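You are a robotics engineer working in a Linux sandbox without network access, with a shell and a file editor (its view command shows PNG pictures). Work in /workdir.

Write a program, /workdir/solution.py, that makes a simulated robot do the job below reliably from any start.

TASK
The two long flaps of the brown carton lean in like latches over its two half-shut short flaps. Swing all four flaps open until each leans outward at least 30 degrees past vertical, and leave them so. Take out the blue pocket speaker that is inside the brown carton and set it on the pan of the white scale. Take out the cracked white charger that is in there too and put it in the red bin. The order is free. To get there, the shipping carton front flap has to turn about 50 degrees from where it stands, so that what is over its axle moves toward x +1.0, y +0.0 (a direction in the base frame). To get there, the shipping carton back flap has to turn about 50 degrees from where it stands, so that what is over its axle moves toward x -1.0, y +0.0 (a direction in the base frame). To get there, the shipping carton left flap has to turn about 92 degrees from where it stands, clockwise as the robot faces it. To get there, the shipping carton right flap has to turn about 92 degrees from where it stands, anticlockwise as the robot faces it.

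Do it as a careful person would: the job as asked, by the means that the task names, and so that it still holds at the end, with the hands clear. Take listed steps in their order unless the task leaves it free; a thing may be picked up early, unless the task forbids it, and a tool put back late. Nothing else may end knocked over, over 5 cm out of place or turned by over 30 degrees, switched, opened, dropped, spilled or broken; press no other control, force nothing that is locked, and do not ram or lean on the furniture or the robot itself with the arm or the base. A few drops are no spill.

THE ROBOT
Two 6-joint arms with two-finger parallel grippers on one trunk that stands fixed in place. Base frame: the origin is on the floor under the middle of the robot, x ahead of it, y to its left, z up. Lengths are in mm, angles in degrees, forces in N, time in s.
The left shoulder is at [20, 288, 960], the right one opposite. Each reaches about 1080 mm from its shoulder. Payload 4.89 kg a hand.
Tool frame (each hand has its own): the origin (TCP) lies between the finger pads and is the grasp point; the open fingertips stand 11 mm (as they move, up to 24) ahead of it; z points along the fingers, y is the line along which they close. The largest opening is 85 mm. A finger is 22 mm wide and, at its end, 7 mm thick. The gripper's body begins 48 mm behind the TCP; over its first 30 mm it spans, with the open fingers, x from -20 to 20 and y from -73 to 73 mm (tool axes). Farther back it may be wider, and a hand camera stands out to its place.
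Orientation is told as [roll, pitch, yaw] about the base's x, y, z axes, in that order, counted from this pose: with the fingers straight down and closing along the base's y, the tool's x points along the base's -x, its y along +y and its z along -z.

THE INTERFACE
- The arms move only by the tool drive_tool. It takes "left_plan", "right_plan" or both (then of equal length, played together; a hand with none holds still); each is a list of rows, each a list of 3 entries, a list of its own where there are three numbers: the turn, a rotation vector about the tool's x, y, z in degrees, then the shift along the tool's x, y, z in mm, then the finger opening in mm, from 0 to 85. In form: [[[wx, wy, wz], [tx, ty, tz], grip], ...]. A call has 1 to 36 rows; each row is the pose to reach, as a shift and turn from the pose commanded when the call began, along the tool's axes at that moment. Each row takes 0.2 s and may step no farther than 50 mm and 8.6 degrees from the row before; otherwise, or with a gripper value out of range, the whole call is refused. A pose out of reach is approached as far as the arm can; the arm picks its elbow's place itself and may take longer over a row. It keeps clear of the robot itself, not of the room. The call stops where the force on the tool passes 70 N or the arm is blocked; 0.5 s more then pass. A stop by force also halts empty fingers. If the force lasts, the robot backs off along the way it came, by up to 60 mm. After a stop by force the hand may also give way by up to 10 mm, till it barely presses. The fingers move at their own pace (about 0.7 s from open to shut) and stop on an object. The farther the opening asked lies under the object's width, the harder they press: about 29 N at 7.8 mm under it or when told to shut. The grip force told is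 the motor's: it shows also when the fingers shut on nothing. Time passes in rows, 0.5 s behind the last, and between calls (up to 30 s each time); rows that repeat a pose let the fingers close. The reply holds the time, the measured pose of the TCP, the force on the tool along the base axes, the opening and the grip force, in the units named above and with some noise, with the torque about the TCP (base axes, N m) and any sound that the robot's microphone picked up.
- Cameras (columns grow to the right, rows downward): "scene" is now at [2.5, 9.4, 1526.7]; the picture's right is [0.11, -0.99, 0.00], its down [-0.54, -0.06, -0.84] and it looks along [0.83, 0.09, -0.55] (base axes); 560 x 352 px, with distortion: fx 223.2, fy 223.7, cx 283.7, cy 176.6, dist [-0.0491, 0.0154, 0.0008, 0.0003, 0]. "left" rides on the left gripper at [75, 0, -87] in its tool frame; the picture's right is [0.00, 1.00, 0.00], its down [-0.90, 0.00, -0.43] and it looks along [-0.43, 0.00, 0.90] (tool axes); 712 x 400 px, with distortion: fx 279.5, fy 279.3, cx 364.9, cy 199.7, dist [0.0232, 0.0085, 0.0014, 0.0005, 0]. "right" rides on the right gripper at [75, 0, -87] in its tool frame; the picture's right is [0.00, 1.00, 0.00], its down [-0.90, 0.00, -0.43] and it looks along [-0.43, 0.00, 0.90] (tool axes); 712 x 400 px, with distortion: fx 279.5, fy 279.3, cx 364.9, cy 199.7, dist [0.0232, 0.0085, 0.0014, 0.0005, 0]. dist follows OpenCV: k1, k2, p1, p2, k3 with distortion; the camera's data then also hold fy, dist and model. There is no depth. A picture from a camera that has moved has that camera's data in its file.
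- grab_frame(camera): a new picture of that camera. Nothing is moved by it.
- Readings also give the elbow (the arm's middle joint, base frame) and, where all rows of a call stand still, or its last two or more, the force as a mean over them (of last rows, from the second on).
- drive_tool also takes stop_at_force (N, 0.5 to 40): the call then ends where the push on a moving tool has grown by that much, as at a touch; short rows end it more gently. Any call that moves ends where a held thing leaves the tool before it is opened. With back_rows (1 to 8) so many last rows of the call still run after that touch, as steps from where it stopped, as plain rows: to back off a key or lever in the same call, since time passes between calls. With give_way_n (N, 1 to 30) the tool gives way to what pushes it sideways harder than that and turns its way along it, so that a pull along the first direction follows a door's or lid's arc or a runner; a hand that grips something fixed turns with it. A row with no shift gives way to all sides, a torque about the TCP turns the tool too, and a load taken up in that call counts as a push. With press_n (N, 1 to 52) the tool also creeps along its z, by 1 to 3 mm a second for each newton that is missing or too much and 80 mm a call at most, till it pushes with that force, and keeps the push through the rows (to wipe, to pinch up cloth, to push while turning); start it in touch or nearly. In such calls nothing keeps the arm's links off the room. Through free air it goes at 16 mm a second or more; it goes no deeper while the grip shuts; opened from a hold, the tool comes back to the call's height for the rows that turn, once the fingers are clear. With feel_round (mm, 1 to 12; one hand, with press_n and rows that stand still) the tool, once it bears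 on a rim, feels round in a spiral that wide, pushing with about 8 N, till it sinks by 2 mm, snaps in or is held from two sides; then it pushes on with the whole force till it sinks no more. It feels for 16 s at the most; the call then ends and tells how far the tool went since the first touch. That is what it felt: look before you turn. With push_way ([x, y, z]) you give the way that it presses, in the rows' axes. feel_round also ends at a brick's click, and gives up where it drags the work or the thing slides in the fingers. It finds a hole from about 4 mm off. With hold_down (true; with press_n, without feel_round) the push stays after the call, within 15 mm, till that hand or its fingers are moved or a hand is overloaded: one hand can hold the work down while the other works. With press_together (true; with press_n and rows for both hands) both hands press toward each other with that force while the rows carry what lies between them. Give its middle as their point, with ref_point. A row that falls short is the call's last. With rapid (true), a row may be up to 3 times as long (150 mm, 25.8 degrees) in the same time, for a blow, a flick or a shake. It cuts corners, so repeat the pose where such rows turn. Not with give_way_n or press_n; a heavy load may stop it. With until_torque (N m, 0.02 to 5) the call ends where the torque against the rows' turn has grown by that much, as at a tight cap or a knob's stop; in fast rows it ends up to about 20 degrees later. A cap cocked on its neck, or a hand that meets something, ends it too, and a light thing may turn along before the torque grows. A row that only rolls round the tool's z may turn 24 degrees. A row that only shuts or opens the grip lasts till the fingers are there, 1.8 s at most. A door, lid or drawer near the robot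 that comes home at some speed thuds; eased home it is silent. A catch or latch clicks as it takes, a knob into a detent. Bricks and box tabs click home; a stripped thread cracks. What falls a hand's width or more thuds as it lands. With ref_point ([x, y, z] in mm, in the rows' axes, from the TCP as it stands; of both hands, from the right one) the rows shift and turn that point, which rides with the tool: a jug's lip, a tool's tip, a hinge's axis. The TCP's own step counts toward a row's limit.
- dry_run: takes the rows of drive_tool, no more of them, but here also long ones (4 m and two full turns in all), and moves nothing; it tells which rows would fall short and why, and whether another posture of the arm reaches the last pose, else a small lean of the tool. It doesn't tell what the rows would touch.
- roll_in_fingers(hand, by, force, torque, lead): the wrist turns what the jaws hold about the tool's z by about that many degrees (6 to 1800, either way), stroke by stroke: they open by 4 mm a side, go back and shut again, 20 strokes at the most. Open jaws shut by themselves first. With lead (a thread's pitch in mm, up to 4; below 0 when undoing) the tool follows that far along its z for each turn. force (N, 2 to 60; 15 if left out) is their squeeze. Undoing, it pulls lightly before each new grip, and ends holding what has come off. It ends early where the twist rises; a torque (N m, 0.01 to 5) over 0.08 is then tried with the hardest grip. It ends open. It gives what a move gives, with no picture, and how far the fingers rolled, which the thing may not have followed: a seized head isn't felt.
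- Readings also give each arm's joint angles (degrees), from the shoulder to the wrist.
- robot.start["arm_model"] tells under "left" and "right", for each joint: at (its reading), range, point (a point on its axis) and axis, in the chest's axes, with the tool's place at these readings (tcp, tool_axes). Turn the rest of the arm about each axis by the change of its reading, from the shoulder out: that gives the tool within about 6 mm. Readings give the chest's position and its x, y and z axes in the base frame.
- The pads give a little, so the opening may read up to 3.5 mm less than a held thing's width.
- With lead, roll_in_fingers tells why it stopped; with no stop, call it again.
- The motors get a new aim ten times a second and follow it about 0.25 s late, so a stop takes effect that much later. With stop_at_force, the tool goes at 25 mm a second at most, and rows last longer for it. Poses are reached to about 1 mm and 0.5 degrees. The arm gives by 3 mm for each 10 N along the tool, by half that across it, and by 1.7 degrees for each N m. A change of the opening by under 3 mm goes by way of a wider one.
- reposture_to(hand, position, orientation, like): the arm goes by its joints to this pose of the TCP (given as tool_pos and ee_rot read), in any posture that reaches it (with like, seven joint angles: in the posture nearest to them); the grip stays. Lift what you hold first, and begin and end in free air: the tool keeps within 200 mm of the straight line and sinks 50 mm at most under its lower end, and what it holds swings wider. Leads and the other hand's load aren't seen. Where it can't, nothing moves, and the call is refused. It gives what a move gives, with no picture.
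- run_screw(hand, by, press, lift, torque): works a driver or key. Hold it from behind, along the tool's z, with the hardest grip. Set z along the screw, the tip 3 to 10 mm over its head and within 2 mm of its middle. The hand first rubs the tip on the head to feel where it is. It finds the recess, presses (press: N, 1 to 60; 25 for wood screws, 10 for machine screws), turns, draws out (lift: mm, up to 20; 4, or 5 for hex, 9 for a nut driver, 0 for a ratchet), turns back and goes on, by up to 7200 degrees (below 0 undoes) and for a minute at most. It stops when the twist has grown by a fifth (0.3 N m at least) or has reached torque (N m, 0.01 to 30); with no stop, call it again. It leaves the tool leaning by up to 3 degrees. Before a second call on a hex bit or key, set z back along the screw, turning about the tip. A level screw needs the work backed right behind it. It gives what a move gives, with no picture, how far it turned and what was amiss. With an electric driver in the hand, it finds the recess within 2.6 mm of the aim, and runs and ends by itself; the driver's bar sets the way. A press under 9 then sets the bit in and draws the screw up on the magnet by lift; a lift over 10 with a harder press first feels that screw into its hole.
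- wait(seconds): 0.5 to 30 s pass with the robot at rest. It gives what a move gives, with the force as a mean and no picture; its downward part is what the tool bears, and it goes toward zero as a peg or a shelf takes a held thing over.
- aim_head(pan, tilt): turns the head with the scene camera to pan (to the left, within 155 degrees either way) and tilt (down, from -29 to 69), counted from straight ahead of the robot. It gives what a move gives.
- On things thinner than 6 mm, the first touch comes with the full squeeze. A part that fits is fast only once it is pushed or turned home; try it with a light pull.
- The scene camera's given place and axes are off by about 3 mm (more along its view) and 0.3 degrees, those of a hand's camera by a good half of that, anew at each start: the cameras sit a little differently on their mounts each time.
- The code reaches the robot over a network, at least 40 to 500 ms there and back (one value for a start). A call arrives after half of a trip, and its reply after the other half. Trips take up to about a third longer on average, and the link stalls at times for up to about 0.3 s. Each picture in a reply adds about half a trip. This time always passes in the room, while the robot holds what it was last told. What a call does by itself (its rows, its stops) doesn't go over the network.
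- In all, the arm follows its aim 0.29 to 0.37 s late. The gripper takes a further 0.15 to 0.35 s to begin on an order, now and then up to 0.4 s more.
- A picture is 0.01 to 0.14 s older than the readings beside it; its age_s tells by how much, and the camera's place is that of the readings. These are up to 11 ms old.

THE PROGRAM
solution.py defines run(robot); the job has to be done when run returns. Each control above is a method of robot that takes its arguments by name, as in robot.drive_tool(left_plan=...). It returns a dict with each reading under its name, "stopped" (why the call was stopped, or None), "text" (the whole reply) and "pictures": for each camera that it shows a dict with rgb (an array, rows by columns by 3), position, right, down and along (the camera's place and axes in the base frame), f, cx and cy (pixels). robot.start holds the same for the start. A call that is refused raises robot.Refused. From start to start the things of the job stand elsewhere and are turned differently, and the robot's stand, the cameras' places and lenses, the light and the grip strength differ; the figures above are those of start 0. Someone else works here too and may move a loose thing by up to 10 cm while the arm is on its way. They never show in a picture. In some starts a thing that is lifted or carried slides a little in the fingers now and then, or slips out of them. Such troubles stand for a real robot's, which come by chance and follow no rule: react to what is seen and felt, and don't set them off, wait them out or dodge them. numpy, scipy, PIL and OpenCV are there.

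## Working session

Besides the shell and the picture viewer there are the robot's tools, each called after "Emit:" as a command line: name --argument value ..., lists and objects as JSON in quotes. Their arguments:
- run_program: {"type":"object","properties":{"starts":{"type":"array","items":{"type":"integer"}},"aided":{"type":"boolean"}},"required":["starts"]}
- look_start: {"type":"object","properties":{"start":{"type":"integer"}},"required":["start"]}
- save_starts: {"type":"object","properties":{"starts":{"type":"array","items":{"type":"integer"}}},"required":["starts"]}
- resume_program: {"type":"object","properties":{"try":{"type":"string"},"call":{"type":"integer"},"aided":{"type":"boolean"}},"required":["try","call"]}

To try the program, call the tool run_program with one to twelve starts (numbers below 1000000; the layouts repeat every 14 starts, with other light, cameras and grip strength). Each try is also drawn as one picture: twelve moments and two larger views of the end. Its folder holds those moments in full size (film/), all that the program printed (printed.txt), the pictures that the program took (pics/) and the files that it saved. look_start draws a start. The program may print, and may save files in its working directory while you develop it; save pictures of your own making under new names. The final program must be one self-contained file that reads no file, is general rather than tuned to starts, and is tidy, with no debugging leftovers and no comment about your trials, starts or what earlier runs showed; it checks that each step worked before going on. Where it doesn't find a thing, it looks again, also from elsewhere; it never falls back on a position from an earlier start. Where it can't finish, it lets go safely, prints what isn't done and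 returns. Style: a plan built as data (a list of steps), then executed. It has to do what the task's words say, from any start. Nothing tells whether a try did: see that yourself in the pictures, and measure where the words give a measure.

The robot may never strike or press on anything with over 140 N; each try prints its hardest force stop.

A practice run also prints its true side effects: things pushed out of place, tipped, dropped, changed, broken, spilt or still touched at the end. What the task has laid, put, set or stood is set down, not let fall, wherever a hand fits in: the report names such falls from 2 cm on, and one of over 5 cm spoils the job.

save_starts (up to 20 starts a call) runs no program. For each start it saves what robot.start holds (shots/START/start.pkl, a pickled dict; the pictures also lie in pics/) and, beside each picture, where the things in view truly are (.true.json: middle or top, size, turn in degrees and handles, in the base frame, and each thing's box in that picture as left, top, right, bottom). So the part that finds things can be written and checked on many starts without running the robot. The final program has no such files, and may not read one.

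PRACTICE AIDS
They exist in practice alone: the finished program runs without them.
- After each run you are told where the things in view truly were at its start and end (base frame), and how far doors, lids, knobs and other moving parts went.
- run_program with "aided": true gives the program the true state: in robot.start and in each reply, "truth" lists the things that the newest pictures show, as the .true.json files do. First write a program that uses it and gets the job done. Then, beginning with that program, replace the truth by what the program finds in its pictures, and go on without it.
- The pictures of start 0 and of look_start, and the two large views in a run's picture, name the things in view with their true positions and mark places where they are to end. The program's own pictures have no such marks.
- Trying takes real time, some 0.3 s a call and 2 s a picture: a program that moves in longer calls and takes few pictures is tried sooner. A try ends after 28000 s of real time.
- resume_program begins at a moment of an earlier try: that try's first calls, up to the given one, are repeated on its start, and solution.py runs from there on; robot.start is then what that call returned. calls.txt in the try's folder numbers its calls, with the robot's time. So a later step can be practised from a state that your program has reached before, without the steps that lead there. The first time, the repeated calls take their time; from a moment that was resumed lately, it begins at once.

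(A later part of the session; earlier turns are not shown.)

```bash
cd /workdir && cat build.sh && wc -l parts/* && sh build.sh final && cat parts/10_head.py parts/20_arm.py
```

```text
cd /workdir; cat parts/10_head.py parts/20_arm.py parts/30_see.py parts/40_plan.py parts/50_job.py > final.py; cp final.py solution.py
[ "$1" = final ] || cat parts/${1:-90_dev}.py >> solution.py; python -c "import solution"; rm -rf __pycache__
  146 parts/10_head.py
  207 parts/20_arm.py
  230 parts/30_see.py
  175 parts/40_plan.py
  376 parts/50_job.py
   51 parts/90_dev.py
   70 parts/91_drop.py
 1255 total
"""Open the carton's four flaps, put the charger in the red bin and the speaker on the scale.

Lengths are in mm and angles in degrees, in the base frame. A hand pose is
[x, y, z, lean_x, lean_y, spin]: the fingers point down, spun about the vertical and then leaned
toward x and y. The job is the list PLAN at the end of the file.
"""
import contextlib
import itertools
from dataclasses import dataclass, replace

import cv2
import numpy as np
from scipy.ndimage import map_coordinates
from scipy.spatial.transform import Rotation

UP = np.array([0.0, 0.0, 1.0])
HAND_DOWN = np.diag([-1.0, 1.0, -1.0])
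OTHER = {"left": "right", "right": "left"}

# ---------------------------------------------------------------- sizes of the things

BENCH_Z = 860.0
CARTON_SIZE, CARTON_FLOOR = (230.0, 310.0, 170.0), 6.0
SCALE_SIZE, PAN_SIZE, PAN_SHIFT = (220.0, 170.0, 18.0), (140.0, 146.0), 20.0
SCALE_BUTTON = (-86.0, -55.0, 18.0)
BIN_SIZE, BIN_WALL, BIN_FLOOR, BIN_LOW_END, BIN_TAPER = (235.0, 150.0, 125.0), 7.0, 4.0, 73.0, 4.0
THING_SIZE = {"speaker": (108.0, 68.0, 46.0), "charger": (52.0, 46.0, 26.0)}
PRONGS = {"speaker": 0.0, "charger": 18.0}
ROUNDING = {"speaker": 9.0, "charger": 5.0}
CHARGER_CRACK = ((-19.5, -9), (-12, -5.5), (-6.5, -7), (-0.5, 1), (7.5, 0), (13.5, 8.5), (18.5, 10))
CHARGER_PRINT = (((4.3, -12.5), (4.3, 12.5)), ((-4.7, -7.5), (-4.7, 7)))
FLAP_LENGTH = 112.0
FLAP_BITE, FLAP_AIM, FLAP_ENOUGH = 28.0, 57.0, 45.0


@dataclass(frozen=True)
class Flap:
    bearing: float      # the way it opens, from the carton's x
    out: float          # its hinge, from the carton's middle
    height: float       # its hinge, over the bench
    half_width: float
    ajar: float         # its angle past vertical before it is opened


FLAPS = {
    "back": Flap(180, 113, 175, 155, -3),
    "front": Flap(0, 113, 175, 155, -3),
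    "right": Flap(90, 153, 170, 110, -45),
    "left": Flap(-90, 153, 170, 110, -45),
}


class Stuck(Exception):
    """A step cannot be finished."""


class Interrupted(Exception):
    """A move was stopped, or the held thing left the hand."""


# ---------------------------------------------------------------- geometry

def heading(angle):
    angle = np.radians(angle)
    return np.stack([np.cos(angle), np.sin(angle), np.zeros_like(angle)], axis=-1)


def wrapped(angle, period=360.0):
    return (angle + period / 2) % period - period / 2


@dataclass(frozen=True)
class Block:
    """An upright box: the middle of its underside, its turn and its size."""
    x: float
    y: float
    z: float
    yaw: float
    size: tuple

    @property
    def foot(self):
        return np.array([self.x, self.y, self.z])

    @property
    def top(self):
        return self.z + self.size[2]

    @property
    def axes(self):
        return np.column_stack([heading(self.yaw), heading(self.yaw + 90), UP])

    def to_base(self, points):
        return np.asarray(points) @ self.axes.T + self.foot

    def to_own(self, points):
        return (np.asarray(points) - self.foot) @ self.axes

    def covers(self, points, margin=0.0):
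        own = np.abs(self.to_own(points)[..., :2])
        return (own <= np.array(self.size[:2]) / 2 + margin).all(axis=-1)

    def corners(self):
        return self.to_base(np.array(list(itertools.product((-.5, .5), (-.5, .5), (0, 1)))) * self.size)

    def solid(self, slack=0.0):
        return self.foot + UP * self.size[2] / 2, self.axes, np.array(self.size) / 2, slack

    def walls(self, thickness):
        middle, axes, half, _ = self.solid()
        return [(middle + sign * (half[k] - thickness / 2) * axes[:, k], axes,
                 np.where(np.arange(3) == k, thickness / 2, half), 0.0)
                for k in (0, 1) for sign in (-1, 1)]


def flap_frame(carton, flap, angle):
    """The middle of a flap's hinge, the way outward, along the hinge, and up the flap."""
    outward = heading(carton.yaw + flap.bearing)
    hinge = carton.foot + flap.out * outward + flap.height * UP
    angle = np.radians(angle)
    return hinge, outward, np.cross(UP, outward), np.sin(angle) * outward + np.cos(angle) * UP


def flap_solid(carton, flap, angle):
    hinge, _, along, up = flap_frame(carton, flap, angle)
    return (hinge + up * FLAP_LENGTH / 2, np.column_stack([np.cross(along, up), along, up]),
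            np.array([2.0, flap.half_width, FLAP_LENGTH / 2]), 0.0)


def pan_of(scale):
    x, y, _ = scale.to_base([PAN_SHIFT, 0, 0])
    return Block(x, y, scale.top, scale.yaw, (*PAN_SIZE, 0.0))


def gaps(points, radii, solids):
    """For each set of balls, its least distance from the solids (middle, axes, half size, slack)."""
    points = points.astype(np.float32)
    least = np.full(points.shape[:-1], np.inf, np.float32)
    for middle, axes, half, slack in solids:
        over = np.abs((points - np.float32(middle)) @ np.float32(axes)) - np.float32(half)
        outside = np.maximum(over, 0)
        inside = np.minimum(np.maximum(np.maximum(over[..., 0], over[..., 1]), over[..., 2]), 0)
        least = np.minimum(least, np.sqrt(np.einsum("...i,...i", outside, outside)) + inside + slack)
    return (least - radii).min(axis=-1)


# ---------------------------------------------------------------- the arms

def tool_axes(poses):
    poses = np.atleast_2d(poses)
    zero = np.zeros(len(poses))
    lean = Rotation.from_rotvec(np.column_stack([poses[:, 4], -poses[:, 3], zero]), degrees=True)
    spin = Rotation.from_rotvec(np.column_stack([zero, zero, poses[:, 5]]), degrees=True)
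    return lean.as_matrix() @ spin.as_matrix() @ HAND_DOWN


def fingertip(opening):
    """How far the fingertips stand ahead of the TCP."""
    return 11 + 13 * (1 - (min(max(opening, 0), 85) / 85) ** 2.5)


def hand_balls(opening, density=1):
    """Balls (x, y, z, radius; tool frame) that outline the fingers, the body and the camera."""
    tip, half = fingertip(opening), opening / 2
    joints = np.array([(half + 4, tip - 4, 4), (half + 6, tip - 14, 5), (half + 6, tip - 28, 6),
                       (half + 25, tip - 50, 7), (56 + 0.13 * opening, -62 - 0.27 * opening, 7)])
    finger = np.column_stack([np.interp(np.linspace(0, 4, 4 * density + 1), range(5), k) for k in joints.T])
    balls = [(x, side * y, z, r) for side in (-1, 1) for x in np.linspace(-7, 7, density + 1) for y, z, r in finger]
    balls += [(0, y, -75, 20) for y in (-22, 0, 22)] + [(0, 0, z, 39) for z in (-115, -145, -175)]
    balls += [(-48, y, z, 6) for y in (-14, 14) for z in (-91, -116)] + [(52, 0, -115, 7)]
    balls += [(x, y, z, 4) for y in (-9, 9) for x, z in ((70, -95), (86, -88), (93, -104), (77, -112))]
    return np.array(balls, float)


def densify(waypoints, step, turn=7.0):
    """Poses through the waypoints in short steps; each waypoint comes twice, so no corner is cut."""
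    path = []
    for a, b in zip(waypoints, waypoints[1:]):
        swing = np.hypot(*(b - a)[3:5]) + abs(b[5] - a[5])
        count = int(np.ceil(max(np.linalg.norm(b[:3] - a[:3]) / step, swing / turn, 1)))
        path += [a + (b - a) * k / count for k in range(1, count + 1)] + [b]


def raised(pose, by):
    return pose + np.array([0, 0, by, 0, 0, 0])


class Arm:
    """The reach and the outline of one arm, elbow up."""
    LINK_RADIUS, SPARE_REACH, TWIST_LIMIT = 46.0, 5.0, 168.0

    def __init__(self, hand, start):
        model = start["arm_model"][hand]
        joints = np.array(model["point"]) + start["chest position"]
        across = np.array(model["axis"][1])
        planar = joints - np.outer(joints @ across, across)
        self.side = 1 if hand == "left" else -1
        self.base = joints[0]
        self.upper, self.fore = (np.linalg.norm(planar[b] - planar[a]) for a, b in ((1, 3), (3, 4)))
        self.offset = abs((joints[5] - joints[0]) @ across)
        self.wrist_width = abs((joints[5] - joints[4]) @ across)
        to_tcp = np.array(model["tcp"]) - model["point"][5]
        self.wrist_length, self.tool = (abs(to_tcp @ model["axis"][k]) for k in (5, 6))

    def posture(self, poses):
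        """For each pose: the reach to spare, the last joint's angle and balls along the links."""
        axes = tool_axes(poses)
        x, z = axes[:, :, 0], axes[:, :, 2]
        neck = poses[:, :3] - self.tool * z
        dx, dy = (neck - self.base)[:, :2].T
        bearing = np.degrees(np.arctan2(dy, dx) + self.side * np.arcsin(np.minimum(self.offset / np.hypot(dx, dy), 1)))
        ahead, across = heading(bearing), heading(bearing + 90)
        link = np.cross(z, across)
        link /= np.linalg.norm(link, axis=1, keepdims=True)
        wrist = neck - self.wrist_length * link
        out, up = ((wrist - self.base) * ahead).sum(axis=1), wrist[:, 2] - self.base[2]
        span = np.hypot(out, up)
        bend = np.arccos(np.clip((self.upper ** 2 + span ** 2 - self.fore ** 2) / (2 * self.upper * span), -1, 1))
        rise = (np.arctan2(up, out) + bend)[:, None]
        elbow = self.base + self.upper * (np.cos(rise) * ahead + np.sin(rise) * UP)
        twist = np.degrees(np.arctan2((np.cross(link, x) * z).sum(axis=1), -(link * x).sum(axis=1)))
        twist += 360 * np.round((poses[:, 5] - bearing - twist) / 360)
        forearm_end = wrist + self.wrist_width * self.side * across
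        balls = [neck + t * z for t in (-20, 10, 40)] + [wrist + t * link for t in (-15, 20, 60)]
        balls += [wrist + t * self.side * across for t in (30, 60, 90, 120, 147)]
        balls += [forearm_end + t * (elbow - forearm_end) for t in np.arange(0.08, 1, 0.08)]
        return self.upper + self.fore - self.SPARE_REACH - span, twist, np.stack(balls, axis=1)

    def outline(self, poses, opening, density=1):
        """Balls round the arm and its hand at each pose, and their radii."""
        links, hand = self.posture(poses)[2], hand_balls(opening, density)
        placed = poses[:, None, :3] + hand[:, :3] @ tool_axes(poses).transpose(0, 2, 1)
        return np.concatenate([links, placed], axis=1), np.r_[np.full(links.shape[1], self.LINK_RADIUS), hand[:, 3]]

    def clearance(self, poses, opening, solids):
        """The room that each pose leaves round the arm; -inf where it cannot be reached."""
        spare, twist, _ = self.posture(poses)
        reached = (spare >= 3) & (np.abs(twist) <= self.TWIST_LIMIT)
        room = np.full(len(poses), -np.inf)
        if reached.any():
            room[reached] = gaps(*self.outline(poses[reached], opening), solids)
        return room

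    def first_reached(self, trials, spare):
        """Of each row of trial poses, the first with that much reach to spare."""
        short = self.posture(trials.reshape(-1, 6))[0].reshape(trials.shape[:2]) - spare
        return trials[np.arange(len(trials)), np.minimum(short, 0).argmax(axis=1)]

    def drawn_in(self, poses):
        """The poses, each drawn back toward the robot as far as it takes to reach it."""
        poses = poses.copy()
        short = self.posture(poses)[0] < 0
        if short.any():
            back = np.outer(np.arange(0.0, 300.0, 1.5), [1, 0, 0, 0, 0, 0])
            poses[short] = self.first_reached(poses[short, None] - back, 0.0)
        return poses

    def leaned(self, pose, pivot):
        """The pose, leaned outward about the point `pivot` ahead of the TCP until it is well in reach."""
        centre = pose[:3] + pivot * tool_axes(pose)[0, :, 2]
        outward = centre[:2] - self.base[:2]
        trials = np.repeat(pose[None], 61, axis=0)
        trials[:, 3:5] += np.outer(np.arange(61.0), outward / np.linalg.norm(outward))
        trials[:, :3] = centre - pivot * tool_axes(trials)[:, :, 2]
        return self.first_reached(trials[None], 15.0)[0]


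class Body:
    """The robot, moved by poses in the base frame."""
    TRAVEL_Z = 1185.0

    def __init__(self, robot):
        self.robot, self.reading = robot, robot.start
        self.arms = {hand: Arm(hand, robot.start) for hand in OTHER}
        self.grip = {hand: 85.0 for hand in OTHER}
        self.held = {hand: None for hand in OTHER}      # the size of the thing in each hand

    def axes(self, hand):
        return Rotation.from_euler("xyz", self.reading[hand + "_ee_rot"], degrees=True).as_matrix() @ HAND_DOWN

    def pose(self, hand):
        axes, joints = self.axes(hand), self.reading[hand + "_joint angles"]
        z = axes[:, 2]
        lean = np.degrees(np.arctan2(np.hypot(*z[:2]), -z[2])) * z[:2] / max(np.hypot(*z[:2]), 1e-9)
        spun = tool_axes(np.r_[0, 0, 0, lean, 0])[0].T @ axes
        roughly = self.arms[hand].side * (joints[6] - joints[0])
        spin = roughly + wrapped(-np.degrees(np.arctan2(spun[1, 0], spun[0, 0])) - roughly)
        return np.r_[self.reading[hand + "_tool_pos"], lean, spin]

    def opening(self, hand):
        return self.reading[hand + "_grip_width"]

    def drive(self, hand, path, **options):
        """Follow a path; gives the reason if it was stopped."""
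        for first in range(0, len(path), 36):
            part, here, axes = path[first:first + 36], self.pose(hand)[:3], self.axes(hand)
            turns = Rotation.from_matrix(axes.T @ tool_axes(part)).as_rotvec(degrees=True)
            rows = [[turn.tolist(), shift.tolist(), float(self.grip[hand])]
                    for turn, shift in zip(turns, (part[:, :3] - here) @ axes)]
            self.reading = self.robot.drive_tool(**{hand + "_plan": rows}, **options)
            reason = self.reading["stopped"]
            if self.held[hand] and (self.opening(hand) < self.held[hand][1] / 3 or "left the tool" in (reason or "")):
                self.held[hand] = None
                raise Interrupted("the thing has left the hand")
            if reason:
                return reason
        return None

    def path_to(self, hand, waypoints, step):
        here = self.pose(hand)
        path = self.arms[hand].drawn_in(densify([here, *waypoints], step, turn=6.0))
        return np.array([pose for a, b in zip([here, *path], path) for pose in densify([a, b], 44.0)[:-1]])

    def move(self, hand, *waypoints, step=35.0):
        reason = self.drive(hand, self.path_to(hand, waypoints, step))
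        if reason:
            raise Interrupted(reason)

    def feel(self, hand, *waypoints, force=5.0, step=5.0):
        """Move slowly; tells whether something ended the move."""
        return self.drive(hand, self.path_to(hand, waypoints, step), stop_at_force=force) is not None

    def lifted(self, hand, pose):
        """The pose, raised till the hand and what it holds are clear of everything on the bench."""
        hang = max(self.held[hand][2] - 46, 0) if self.held[hand] else 0
        return raised(pose, max(self.TRAVEL_Z + hang - pose[2], 0))

    def travel(self, hand, pose, step=35.0):
        self.move(hand, self.lifted(hand, self.pose(hand)), self.lifted(hand, pose), pose, step=step)

    def rise(self, hand):
        self.move(hand, self.lifted(hand, self.pose(hand)), step=25.0)

    def set_grip(self, hand, opening):
        self.grip[hand] = opening
        self.reading = self.robot.drive_tool(**{hand + "_plan": [[[0, 0, 0], [0, 0, 0], float(opening)]] * 3})

    def park(self, hand):
        self.travel(hand, np.array([430.0, self.arms[hand].base[1], 1300.0, 0.0, 0.0, 0.0]))

    def point_at(self, hand, target, distance, spin):
        """Aim the fingers, and so the camera, at a target from a distance."""
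        self.travel(hand, self.arms[hand].leaned(raised(np.r_[target, 0, 0, spin], distance), distance))

    def aim_head(self, pan, tilt):
        self.reading = self.robot.aim_head(pan=float(pan), tilt=float(tilt))

    def view(self, camera):
        picture = self.robot.grab_frame(camera=camera)["pictures"][camera]
        return View(picture, [self.arms[hand].outline(self.pose(hand)[None], self.opening(hand), 4) for hand in OTHER])
```

```bash
cd /workdir && cat parts/30_see.py
```

```text
# ---------------------------------------------------------------- seeing

FAINT = {"speaker": 0.35, "charger": 0.48}      # the share of an outline that counts if two views agree on it
BOX_EDGES = np.array([(a, a | bit) for a in range(8) for bit in (1, 2, 4) if not a & bit])
ALONG_EDGE = np.linspace(0.12, 0.88, 8)[:, None]
NEIGHBOURS = np.array(list(itertools.product((-1.0, 0.0, 1.0), (-1.0, 0.0, 1.0), (0.0,), (-1.0, 0.0, 1.0))))


@dataclass(frozen=True)
class Shape:
    """What to look for: the corners of some boxes, grown by a rounding, that stand out in a cue."""
    cue: str
    parts: list
    rounding: float = 0.0


def rim_normals(rays):
    """For the rays to boxes' corners: the outward normal of each edge that is on the box's outline, else zero."""
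    normals = np.cross(rays[:, BOX_EDGES[:, 0]], rays[:, BOX_EDGES[:, 1]])
    normals /= np.linalg.norm(normals, axis=-1, keepdims=True) + 1e-9
    sides = normals @ rays.transpose(0, 2, 1)
    return normals * (1.0 * (sides.max(axis=-1) < 1e-3) - (sides.min(axis=-1) > -1e-3))[..., None]


class View:
    """One undistorted picture, with its cues: maps that are higher on a thing than beside it."""

    def __init__(self, picture, outlines):
        lens = np.array([[picture["f"], 0, picture["cx"]], [0, picture["fy"], picture["cy"]], [0, 0, 1]])
        self.eye, self.focus = np.asarray(picture["position"], float), picture["f"]
        self.matrix = lens @ np.array([picture[axis] for axis in ("right", "down", "along")])

        def undistorted(image):
            return cv2.undistort(image.astype(np.float32), lens, np.asarray(picture["dist"], float))

        red, green, blue = cv2.split(np.log(cv2.GaussianBlur(undistorted(picture["rgb"]), (0, 0), 0.6) + 4))
        self.light, self.pink, warm = (red + green + blue) / 3, (red + blue) / 2 - green, red - blue
        self.cues = {
            "carton": 4 * warm - 8 * np.maximum(self.pink, 0),
            "bin": 10 * np.clip(self.pink, -0.05, 0.25),
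            "scale": 5 * self.light,
            "speaker": 4 * (green - red) - 8 * np.maximum(np.abs(blue - green - 0.15) - 0.25, 0),
            "charger": 80 * np.maximum(0.04 - np.abs(self.pink - 0.04), -0.13) + 2 * self.light - 3 * warm,
        }
        hidden = cv2.dilate(np.uint8(undistorted(np.ones_like(red)) < 0.99), np.ones((5, 5)))
        for points, radii in outlines:
            for pixel, depth, radius in zip(*self.project(points[0]), radii):
                if depth > radius + 25:
                    cv2.circle(hidden, tuple(int(k) for k in pixel), int((radius + 2) * self.focus / depth), 1, -1)
        self.blank = np.where(hidden > 0, np.nan, 0).astype(np.float32)

    def project(self, points):
        """The pixels of points, and their depths."""
        seen = (points - self.eye) @ self.matrix.T
        return seen[..., :2] / np.maximum(seen[..., 2:], 1.0), seen[..., 2]

    def at(self, image, points):
        """The image at the points; NaN outside it and where the robot is in the way."""
        pixels = np.moveaxis(self.project(np.asarray(points))[0][..., ::-1], -1, 0)
        return map_coordinates(image + self.blank, pixels, order=1, cval=np.nan)

    def from_above(self, image, centre, reach):
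        """The image as it lies on the centre's level, `reach` round it, at a pixel to the mm."""
        to_pixels = self.matrix @ np.column_stack([np.eye(3, 2), centre - self.eye - (reach, reach, 0)])
        return cv2.warpPerspective(image, to_pixels, (2 * reach + 1,) * 2, borderMode=cv2.BORDER_REPLICATE,
                                   flags=cv2.INTER_LINEAR | cv2.WARP_INVERSE_MAP)

    def outline_match(self, shape, poses, slack, closed=0.0):
        """For each pose (x, y, z, yaw): the mm of the shape's outline that show, less some if all lie on one side."""
        blur = np.clip(0.5 * slack * self.focus / np.median(np.linalg.norm(poses[:, :3] - self.eye, axis=1)), 0.7, 8)
        image = cv2.GaussianBlur(self.cues[shape.cue], (0, 0), blur)
        found, lopsided = np.zeros(len(poses)), np.zeros((len(poses), 3))
        axes = np.stack([heading(poses[:, 3]), heading(poses[:, 3] + 90), np.tile(UP, (len(poses), 1))], axis=1)
        parts = [poses[:, None, :3] - self.eye + corners @ axes for corners in shape.parts]
        rims = [rim_normals(rays) for rays in parts]
        for rays, rim in zip(parts, rims):
            which, edge = np.nonzero(rim.any(axis=-1))
            start, end, normal = rays[which, BOX_EDGES[edge, 0]], rays[which, BOX_EDGES[edge, 1]], rim[which, edge]
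            distance = np.linalg.norm(start + end, axis=1) / 2
            points = (start + shape.rounding * normal)[:, None] + ALONG_EDGE * (end - start)[:, None]
            aside = (normal * (2 * blur * distance / self.focus)[:, None])[:, None]
            contrast = np.nan_to_num(self.at(image, self.eye + points - aside) - self.at(image, self.eye + points + aside))
            for other in (other for other in rims if other is not rim):
                contrast *= ((points + aside) @ other[which].transpose(0, 2, 1)).max(axis=-1) > 0
            length = np.linalg.norm(np.cross(start, end), axis=1) / distance + shape.rounding
            shown = length * (contrast / (1 + np.abs(contrast))).mean(axis=1)
            np.add.at(found, which, shown)
            np.add.at(lopsided, which, shown[:, None] * normal)
        return found - closed * np.linalg.norm(lopsided, axis=1)

    def girth(self, shape, pose):
        """The length of the shape's whole outline, in mm."""
        rays = Block(*pose, ()).to_base(np.vstack(shape.parts)) - self.eye
        middle = rays.mean(axis=0)
        flat = (rays * (middle @ middle) / (rays @ middle)[:, None]) @ np.linalg.svd(middle[None])[2][1:].T
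        return cv2.arcLength(cv2.convexHull(np.float32(flat)), True) + 2 * np.pi * shape.rounding

    def fit(self, shape, poses, step, turn, closed=0.0):
        """Home in from poses that lie `step` and `turn` apart; gives the share of the outline seen, and the pose."""
        middles = poses[:, :3] + np.vstack(shape.parts)[:, 2].mean() * UP
        poses = poses[np.argsort(-self.at(cv2.dilate(self.cues[shape.cue], np.ones((9, 9))), middles))[:12000]]
        while True:
            found = self.outline_match(shape, poses, step, closed)
            poses = poses[np.argsort(-found)[:16]]
            if step < 0.8:
                return found.max() / self.girth(shape, poses[0]), poses[0]
            step, turn = step / 2, turn / 2
            poses = np.unique((poses[:, None] + NEIGHBOURS * (step, step, 0, turn)).reshape(-1, 4), axis=0)


def grid(centre, reach, step, yaws):
    """Poses (x, y, z, yaw) round a point."""
    offsets = step * np.arange(-(reach // step), reach // step + 1)
    return np.stack(np.meshgrid(centre[0] + offsets, centre[1] + offsets, centre[2], yaws), axis=-1).reshape(-1, 4)


def corners_of(solid):
    middle, axes, half, _ = solid
    return middle + (np.array(list(itertools.product((-1, 1), repeat=3))) * half) @ axes.T


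def at_origin(size, z=0.0):
    return Block(0.0, 0.0, z, 0.0, size)


def find_large(view, shape, size, guess, yaws, least=0.3):
    """Find a large thing round the guess or, with no guess, anywhere on the bench."""
    if guess:
        share, pose = view.fit(shape, grid(guess.foot, 110, 10, guess.yaw + np.arange(-15, 16, 5)), 10, 5)
    else:
        poses = grid((750, 0, BENCH_Z), 800, 20, yaws)
        share, pose = view.fit(shape, poses[np.abs(poses[:, 0] - 750) < 330], 20, yaws[1] - yaws[0])
    return Block(*pose, size) if share > (least if guess else 0.45) else None


def carton_shape(flaps):
    carton = at_origin(CARTON_SIZE)
    parts = [corners_of(flap_solid(carton, FLAPS[name], angle)) for name, angle in flaps.items()]
    return Shape("carton", [carton.corners(), *parts])


def find_carton(view, guess, flaps):
    return find_large(view, carton_shape(flaps), CARTON_SIZE, guess, np.arange(-30, 31, 10), least=0.25)


def flap_angle(sightings, flaps, name):
    """The flap's angle past vertical that best fits the carton's outline in some views, each with the carton found."""
    def shown(angle):
        shape = carton_shape({**flaps, name: angle})
        return sum(view.outline_match(shape, np.array([[*carton.foot, carton.yaw]]), 4.0)[0] for view, carton in sightings)

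    return max(np.arange(FLAPS[name].ajar - 6.0, 68.0, 2.0), key=shown)


def find_bin(view, guess):
    low_end = at_origin((*BIN_SIZE[:2], BIN_LOW_END)).walls(BIN_WALL)[0]
    parts = np.array([corners_of(wall) for wall in [low_end, *at_origin(BIN_SIZE).walls(BIN_WALL)[1:]]])
    parts[..., :2] -= np.sign(parts[..., :2]) * BIN_TAPER * (1 - parts[..., 2:] / BIN_SIZE[2])
    return find_large(view, Shape("bin", parts), BIN_SIZE, guess, np.arange(-180, 180, 12))


def find_scale(view, guess):
    top = at_origin((*SCALE_SIZE[:2], 1.0), SCALE_SIZE[2] - 1).corners()
    scale = find_large(view, Shape("scale", [top]), SCALE_SIZE, guess, np.arange(-90, 90, 10))
    if scale and not guess:
        ways = scale, replace(scale, yaw=wrapped(scale.yaw + 180))
        shade = cv2.erode(view.light, np.ones((5, 5)))
        return min(ways, key=lambda way: view.at(shade, [way.to_base(SCALE_BUTTON)])[0])
    return scale


def charger_marks():
    """The charger's top at a pixel to the mm, as dark and green marks: a crack and two lines of print."""
    crack, words = np.zeros((2, 39 * 8, 45 * 8), np.float32)
    cv2.polylines(crack, [np.int32(8 * (np.array(CHARGER_CRACK) + (22.5, 19.5)))], False, 1.0, 8)
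    cv2.polylines(words, np.int32(8 * (np.array(CHARGER_PRINT) + (22.5, 19.5))), False, 1.0, 30)
    marks = cv2.resize(np.dstack([1.5 * crack + 0.6 * words, 0.6 * words]), (45, 39), interpolation=cv2.INTER_AREA)
    return cv2.GaussianBlur(marks, (0, 0), 1.0)


def match_marks(view, centre, reach, yaws):
    """How well the charger's marks match at best on the centre's level, and where: x, y, yaw."""
    half, marks, best = int(reach) + 30, charger_marks(), (-1.0, None)
    pixels_to_the_mm = view.focus / (view.eye[2] - centre[2])
    image = cv2.GaussianBlur(np.dstack([view.light, 3 * view.pink]), (0, 0), pixels_to_the_mm / 2)
    plan = cv2.GaussianBlur(view.from_above(image, centre, half), (0, 0), 0.6)
    plan = cv2.morphologyEx(plan, cv2.MORPH_BLACKHAT, cv2.getStructuringElement(cv2.MORPH_ELLIPSE, (9, 9)))
    noise_floor = np.float32(np.indices(plan.shape).sum(axis=0) % 2 * 0.016)
    for yaw in yaws:
        turned = cv2.warpAffine(plan, cv2.getRotationMatrix2D((half, half), float(yaw), 1), plan.shape[:2])
        _, score, _, (column, row) = cv2.minMaxLoc(cv2.matchTemplate(turned + noise_floor, marks, cv2.TM_CCOEFF_NORMED))
        if score > best[0]:
            best = score, (*Block(*centre, yaw, ()).to_base([column + 22 - half, row + 19 - half, 0])[:2], yaw)
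    return best


def find_by_marks(view, near, reach, floor_at):
    """The charger, if it lies face up within reach of a point."""
    size = THING_SIZE["charger"]
    levels = np.unique(floor_at(grid(near, reach, 10, [0])[:, :3]))
    levels = levels[np.diff(levels, prepend=0) > 8]
    score, (x, y, yaw) = max(match_marks(view, (*near[:2], z + size[2]), reach, range(0, 360, 10)) for z in levels)
    for _ in range(2):
        floor = float(floor_at(np.array([x, y, 0])))
        score, (x, y, yaw) = match_marks(view, (x, y, floor + size[2]), 15, yaw + np.arange(-6, 7))
    return Block(x, y, floor, wrapped(yaw), size) if score > 0.68 else None


def ways_to_lie(name):
    """The thing's length, width and height on each of its faces."""
    sides = THING_SIZE[name]
    return [(*sides[:k], *sides[k + 1:], sides[k]) for k in range(3)]


def find_by_outline(view, name, sizes, near, reach, floor_at, least, closed=0.8):
    """The thing within reach of a point, lying in one of the given ways, if that share of its outline shows."""
    poses, rounding, found = grid(near, reach, 6, np.arange(-90, 90, 15)), ROUNDING[name], []
    poses[:, 2] = floor_at(poses[:, :3])
    for size in sizes:
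        core = at_origin(np.array(size) - 2 * rounding, rounding).corners()
        found.append((*view.fit(Shape(name, [core], rounding), poses, 6, 15, closed), size))
    share, pose, size = max(found, key=lambda entry: entry[0])
    return Block(*pose, size) if share > least else None


def agree(one, other, within):
    turn = abs(wrapped(one.yaw - other.yaw, 180))
    return one.size == other.size and np.linalg.norm(one.foot - other.foot) < within and turn < 15
```

```bash
cd /workdir && cat parts/40_plan.py
```

```text
# ---------------------------------------------------------------- choosing how to grip and where to set down

AMPLE_ROOM, GOOD_ROOM, TIGHT_ROOM, GRAZING = 22.0, 9.0, 4.0, -4.0
SPINS = np.arange(-210.0, 211.0, 15.0)


@dataclass(frozen=True)
class Hold:
    """How a hand holds a thing: tilted and shifted toward the hand camera's side, along the thing."""
    hand: str
    tilt: float
    shift: float


@dataclass(frozen=True)
class Reach:
    """A pose of a hand at a thing, and the way to it: straight down, or along the fingers."""
    pose: np.ndarray
    slanted: bool

    def above(self, height):
        way = -tool_axes(self.pose)[0, :, 2] if self.slanted else UP
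        return self.pose + np.r_[way * height / way[2], 0, 0, 0]

    def top(self):
        return self.above(Body.TRAVEL_Z - self.pose[2])


def open_width(size):
    return min(size[1] + 20.0, 85.0)


def hold_poses(size, spots, tilt, shift, roll=0.0):
    """The hand's poses on a thing that stands at the spots (x, y, z, the hand's spin)."""
    camera_side, sideways = -heading(spots[:, 3]), heading(spots[:, 3] + 90)
    depth = min(0.54 * size[2], 24.0)
    pads = spots[:, :3] + shift * camera_side + (size[2] - depth / 2) * UP
    poses = np.column_stack([pads, (tilt * camera_side + roll * sideways)[:, :2], spots[:, 3]])
    poses[:, :3] -= (fingertip(size[1]) - depth / 2) * tool_axes(poses)[:, :, 2]
    return poses


def spots_in(place, alongs, acrosses):
    points = place.to_base([(a, b, 0) for a in alongs for b in acrosses])
    return np.array([(*point, spin) for point in points for spin in wrapped(place.yaw, 15) + SPINS])


def rim_points(name, size, spots):
    """Points round the top of a thing at each spot, with room for prongs at either end."""
    length, width = size[0] / 2, size[1] / 2
    own = [(a * length, b * width) for a in (-1, 0, 1) for b in (-1, 1)]
    own += [(a * (length + PRONGS[name]), b * 9.0) for a in (-1, 1) for b in (-1, 1)]
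    return np.stack([spots[:, :3] + a * heading(spots[:, 3]) + b * heading(spots[:, 3] + 90) + size[2] * UP
                     for a, b in own], axis=1)


class Planner:
    """Rates grips and spots for one thing by the room that they leave round the arm."""

    def __init__(self, arms, name, thing, solids, least):
        self.arms, self.name, self.thing, self.size = arms, name, thing, thing.size
        self.solids, self.least = solids, least

    def holds(self, hand):
        spare = self.size[0] / 2 - 40
        shifts = (0.0, -spare, spare) if spare > 10 else (0.0,)
        return [Hold(hand, tilt, shift) for tilt in np.arange(-25.0, 26.0, 5.0) for shift in shifts]

    def room(self, hold, spots, roll=0.0):
        poses = hold_poses(self.size, spots, hold.tilt, hold.shift, roll)
        return np.minimum(self.arms[hold.hand].clearance(poses, open_width(self.size), self.solids), AMPLE_ROOM)

    def room_on_the_way(self, hand, reach, opening):
        arm = self.arms[hand]
        path = arm.drawn_in(densify([reach.pose, reach.top()], 10.0))
        return min(gaps(*arm.outline(path, opening), self.solids).min(), AMPLE_ROOM)

    def best_reach(self, hand, poses, rooms, costs, opening, slants):
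        """Of poses with that room round them, the best to get to: its score, its reach and its place in the list."""
        scores, best = np.where(rooms >= self.least, rooms - costs, -np.inf), (-np.inf, None, None)
        for k, slanted in itertools.product(np.argsort(-scores)[:12], slants):
            if scores[k] - 3 * slanted > best[0]:
                reach = Reach(poses[k], slanted)
                room = min(rooms[k], self.room_on_the_way(hand, reach, opening))
                if room >= self.least and room - costs[k] - 3 * slanted > best[0]:
                    best = room - costs[k] - 3 * slanted, reach, k
        return best

    def spot_rooms(self, hold, spots):
        return np.minimum(self.room(hold, spots), gaps(rim_points(self.name, self.size, spots), 0.0, self.solids))

    def best_spot(self, hold, spots, costs):
        """The score and the reach to set the thing down best with this hold, and which of the spots that is."""
        poses = hold_poses(self.size, spots, hold.tilt, hold.shift)
        return self.best_reach(hold.hand, poses, self.spot_rooms(hold, spots), costs, open_width(self.size), [False])

    def best_grasp(self, hold):
        """The score and the reach to take the thing best with this hold."""
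        spots = np.array([(*self.thing.foot, wrapped(self.thing.yaw, 180) + turn) for turn in (-180, 0, 180)])
        rolls = np.array([0.0, -6.0, 6.0, -12.0, 12.0])
        poses = np.vstack([hold_poses(self.size, spots, hold.tilt, hold.shift, roll) for roll in rolls])
        rooms = np.minimum(self.arms[hold.hand].clearance(poses, open_width(self.size), self.solids), AMPLE_ROOM)
        costs = 0.7 * np.abs(rolls).repeat(len(spots)) + 0.02 * np.abs(poses[:, 5])
        return self.best_reach(hold.hand, poses, rooms, costs, open_width(self.size), [False, True])[:2]

    def best_hold(self, hand, spots, costs):
        """The hold and the reach that serve best to bring the thing to one of the spots."""
        best = (-np.inf, None, None)
        rated = [(0.1 * abs(hold.tilt) + 0.2 * abs(hold.shift), hold) for hold in self.holds(hand)]
        for cost, hold in sorted(rated, key=lambda pair: pair[0]):
            grasp_score, grasp = self.best_grasp(hold)
            if grasp and grasp_score + AMPLE_ROOM - costs.min() - cost > best[0]:
                score = grasp_score + self.best_spot(hold, spots, costs)[0] - cost
                if score > best[0]:
                    best = score, hold, grasp
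        return best[1:]

    def relay_costs(self, hand, spots, goal_spots, goal_costs):
        """What each spot costs the hand that is to take the thing on from there to its goal."""
        best = np.full(len(spots), -np.inf)
        for hold in self.holds(hand):
            rooms = self.spot_rooms(hold, goal_spots)
            onward = np.where(rooms >= self.least, rooms - goal_costs, -np.inf).max()
            for turn in (-360, -180, 0, 180, 360) if np.isfinite(onward) else ():
                rooms = self.room(hold, spots + (0, 0, 0, turn))
                best = np.maximum(best, np.where(rooms >= self.least, rooms + onward, -np.inf))
        return best.max() - best if np.isfinite(best.max()) else np.full(len(spots), np.inf)

    def drags(self, hand, floor_at):
        """Shifts of the thing, best first: to where it can be gripped or, failing that, to where it lies freer."""
        thing, rated = self.thing, []
        for bearing, length in itertools.product(thing.yaw + np.arange(0, 360, 22.5), (30.0, 50.0, 75.0)):
            shift = length * heading(bearing)
            track = np.array([(*(thing.foot + share * shift), thing.yaw) for share in np.linspace(0, 1, 5)])
            free = gaps(rim_points(self.name, self.size, track), 0.0, self.solids)
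            if free[1:].min() >= min(free[0] - 3, 4.0) and (floor_at(track[:, :3]) == thing.z).all():
                there = Planner(self.arms, self.name, Block(*track[-1], self.size), self.solids, self.least)
                score = max(there.best_grasp(Hold(hand, tilt, 0.0))[0] for tilt in (-20.0, -10.0, 0.0, 10.0, 20.0))
                if np.isfinite(score) or free[-1] > free[0] + 8:
                    rated.append((max(score, min(free[-1], 50) - 70) - 0.1 * length, shift))
        return [shift for _, shift in sorted(rated, key=lambda pair: -pair[0])]

    def reach_to_drag(self, hand, shift):
        """The reach that puts the shut fingertips on the thing's leading side, with room to draw it along."""
        lead = (self.size[1] / 2 - 12) * shift / np.linalg.norm(shift)
        leans = [(0.0, 0.0)] + [lean * heading(way)[:2] for lean in (8, 16, 24, 32) for way in range(0, 360, 45)]
        poses = np.array([(*(self.thing.foot + self.size[2] * UP + lead), *lean, spin) for lean in leans for spin in SPINS])
        poses[:, :3] -= fingertip(0) * tool_axes(poses)[:, :, 2]
        ends = [self.arms[hand].clearance(poses + np.r_[k * shift, 0, 0, 0], 0.0, self.solids) for k in (0, 1)]
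        costs = 0.3 * np.hypot(poses[:, 3], poses[:, 4]) + 0.02 * np.abs(poses[:, 5])
        return self.best_reach(hand, poses, np.minimum(np.minimum(*ends), AMPLE_ROOM), costs, 0.0, [False, True])[1]


def bin_spots(red_bin):
    floor = replace(red_bin, z=red_bin.z + BIN_FLOOR)
    spots = spots_in(floor, (-15, 0, 15), np.arange(-20, 21, 4))
    return spots, 0.05 * np.abs(floor.to_own(spots[:, :3])[:, 0]) + 0.005 * np.abs(spots[:, 3])


def pan_spots(scale, size):
    """Spots that leave the whole thing on the pan."""
    pan = pan_of(scale)
    spots = spots_in(pan, (-24, -12, 0, 12), (-12, 0, 12))
    spots = spots[[pan.covers(Block(*spot, size).corners(), -3.0).all() for spot in spots]]
    return spots, 0.15 * np.linalg.norm(spots[:, :3] - pan.foot, axis=1) + 0.005 * np.abs(spots[:, 3])


def relay_spots(scale, size):
    """Spots on the scale, clear of its button, where one hand can leave a thing for the other."""
    pan, button = pan_of(scale), scale.to_base(SCALE_BUTTON)
    spots = spots_in(pan, (-85, -60, -35, -10), (-10, 15, 38))
    spots = spots[[not Block(*spot, size).covers(button, 30.0) for spot in spots]]
    return spots, 0.1 * np.linalg.norm(spots[:, :3] - pan.foot, axis=1) + 0.005 * np.abs(spots[:, 3])
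```

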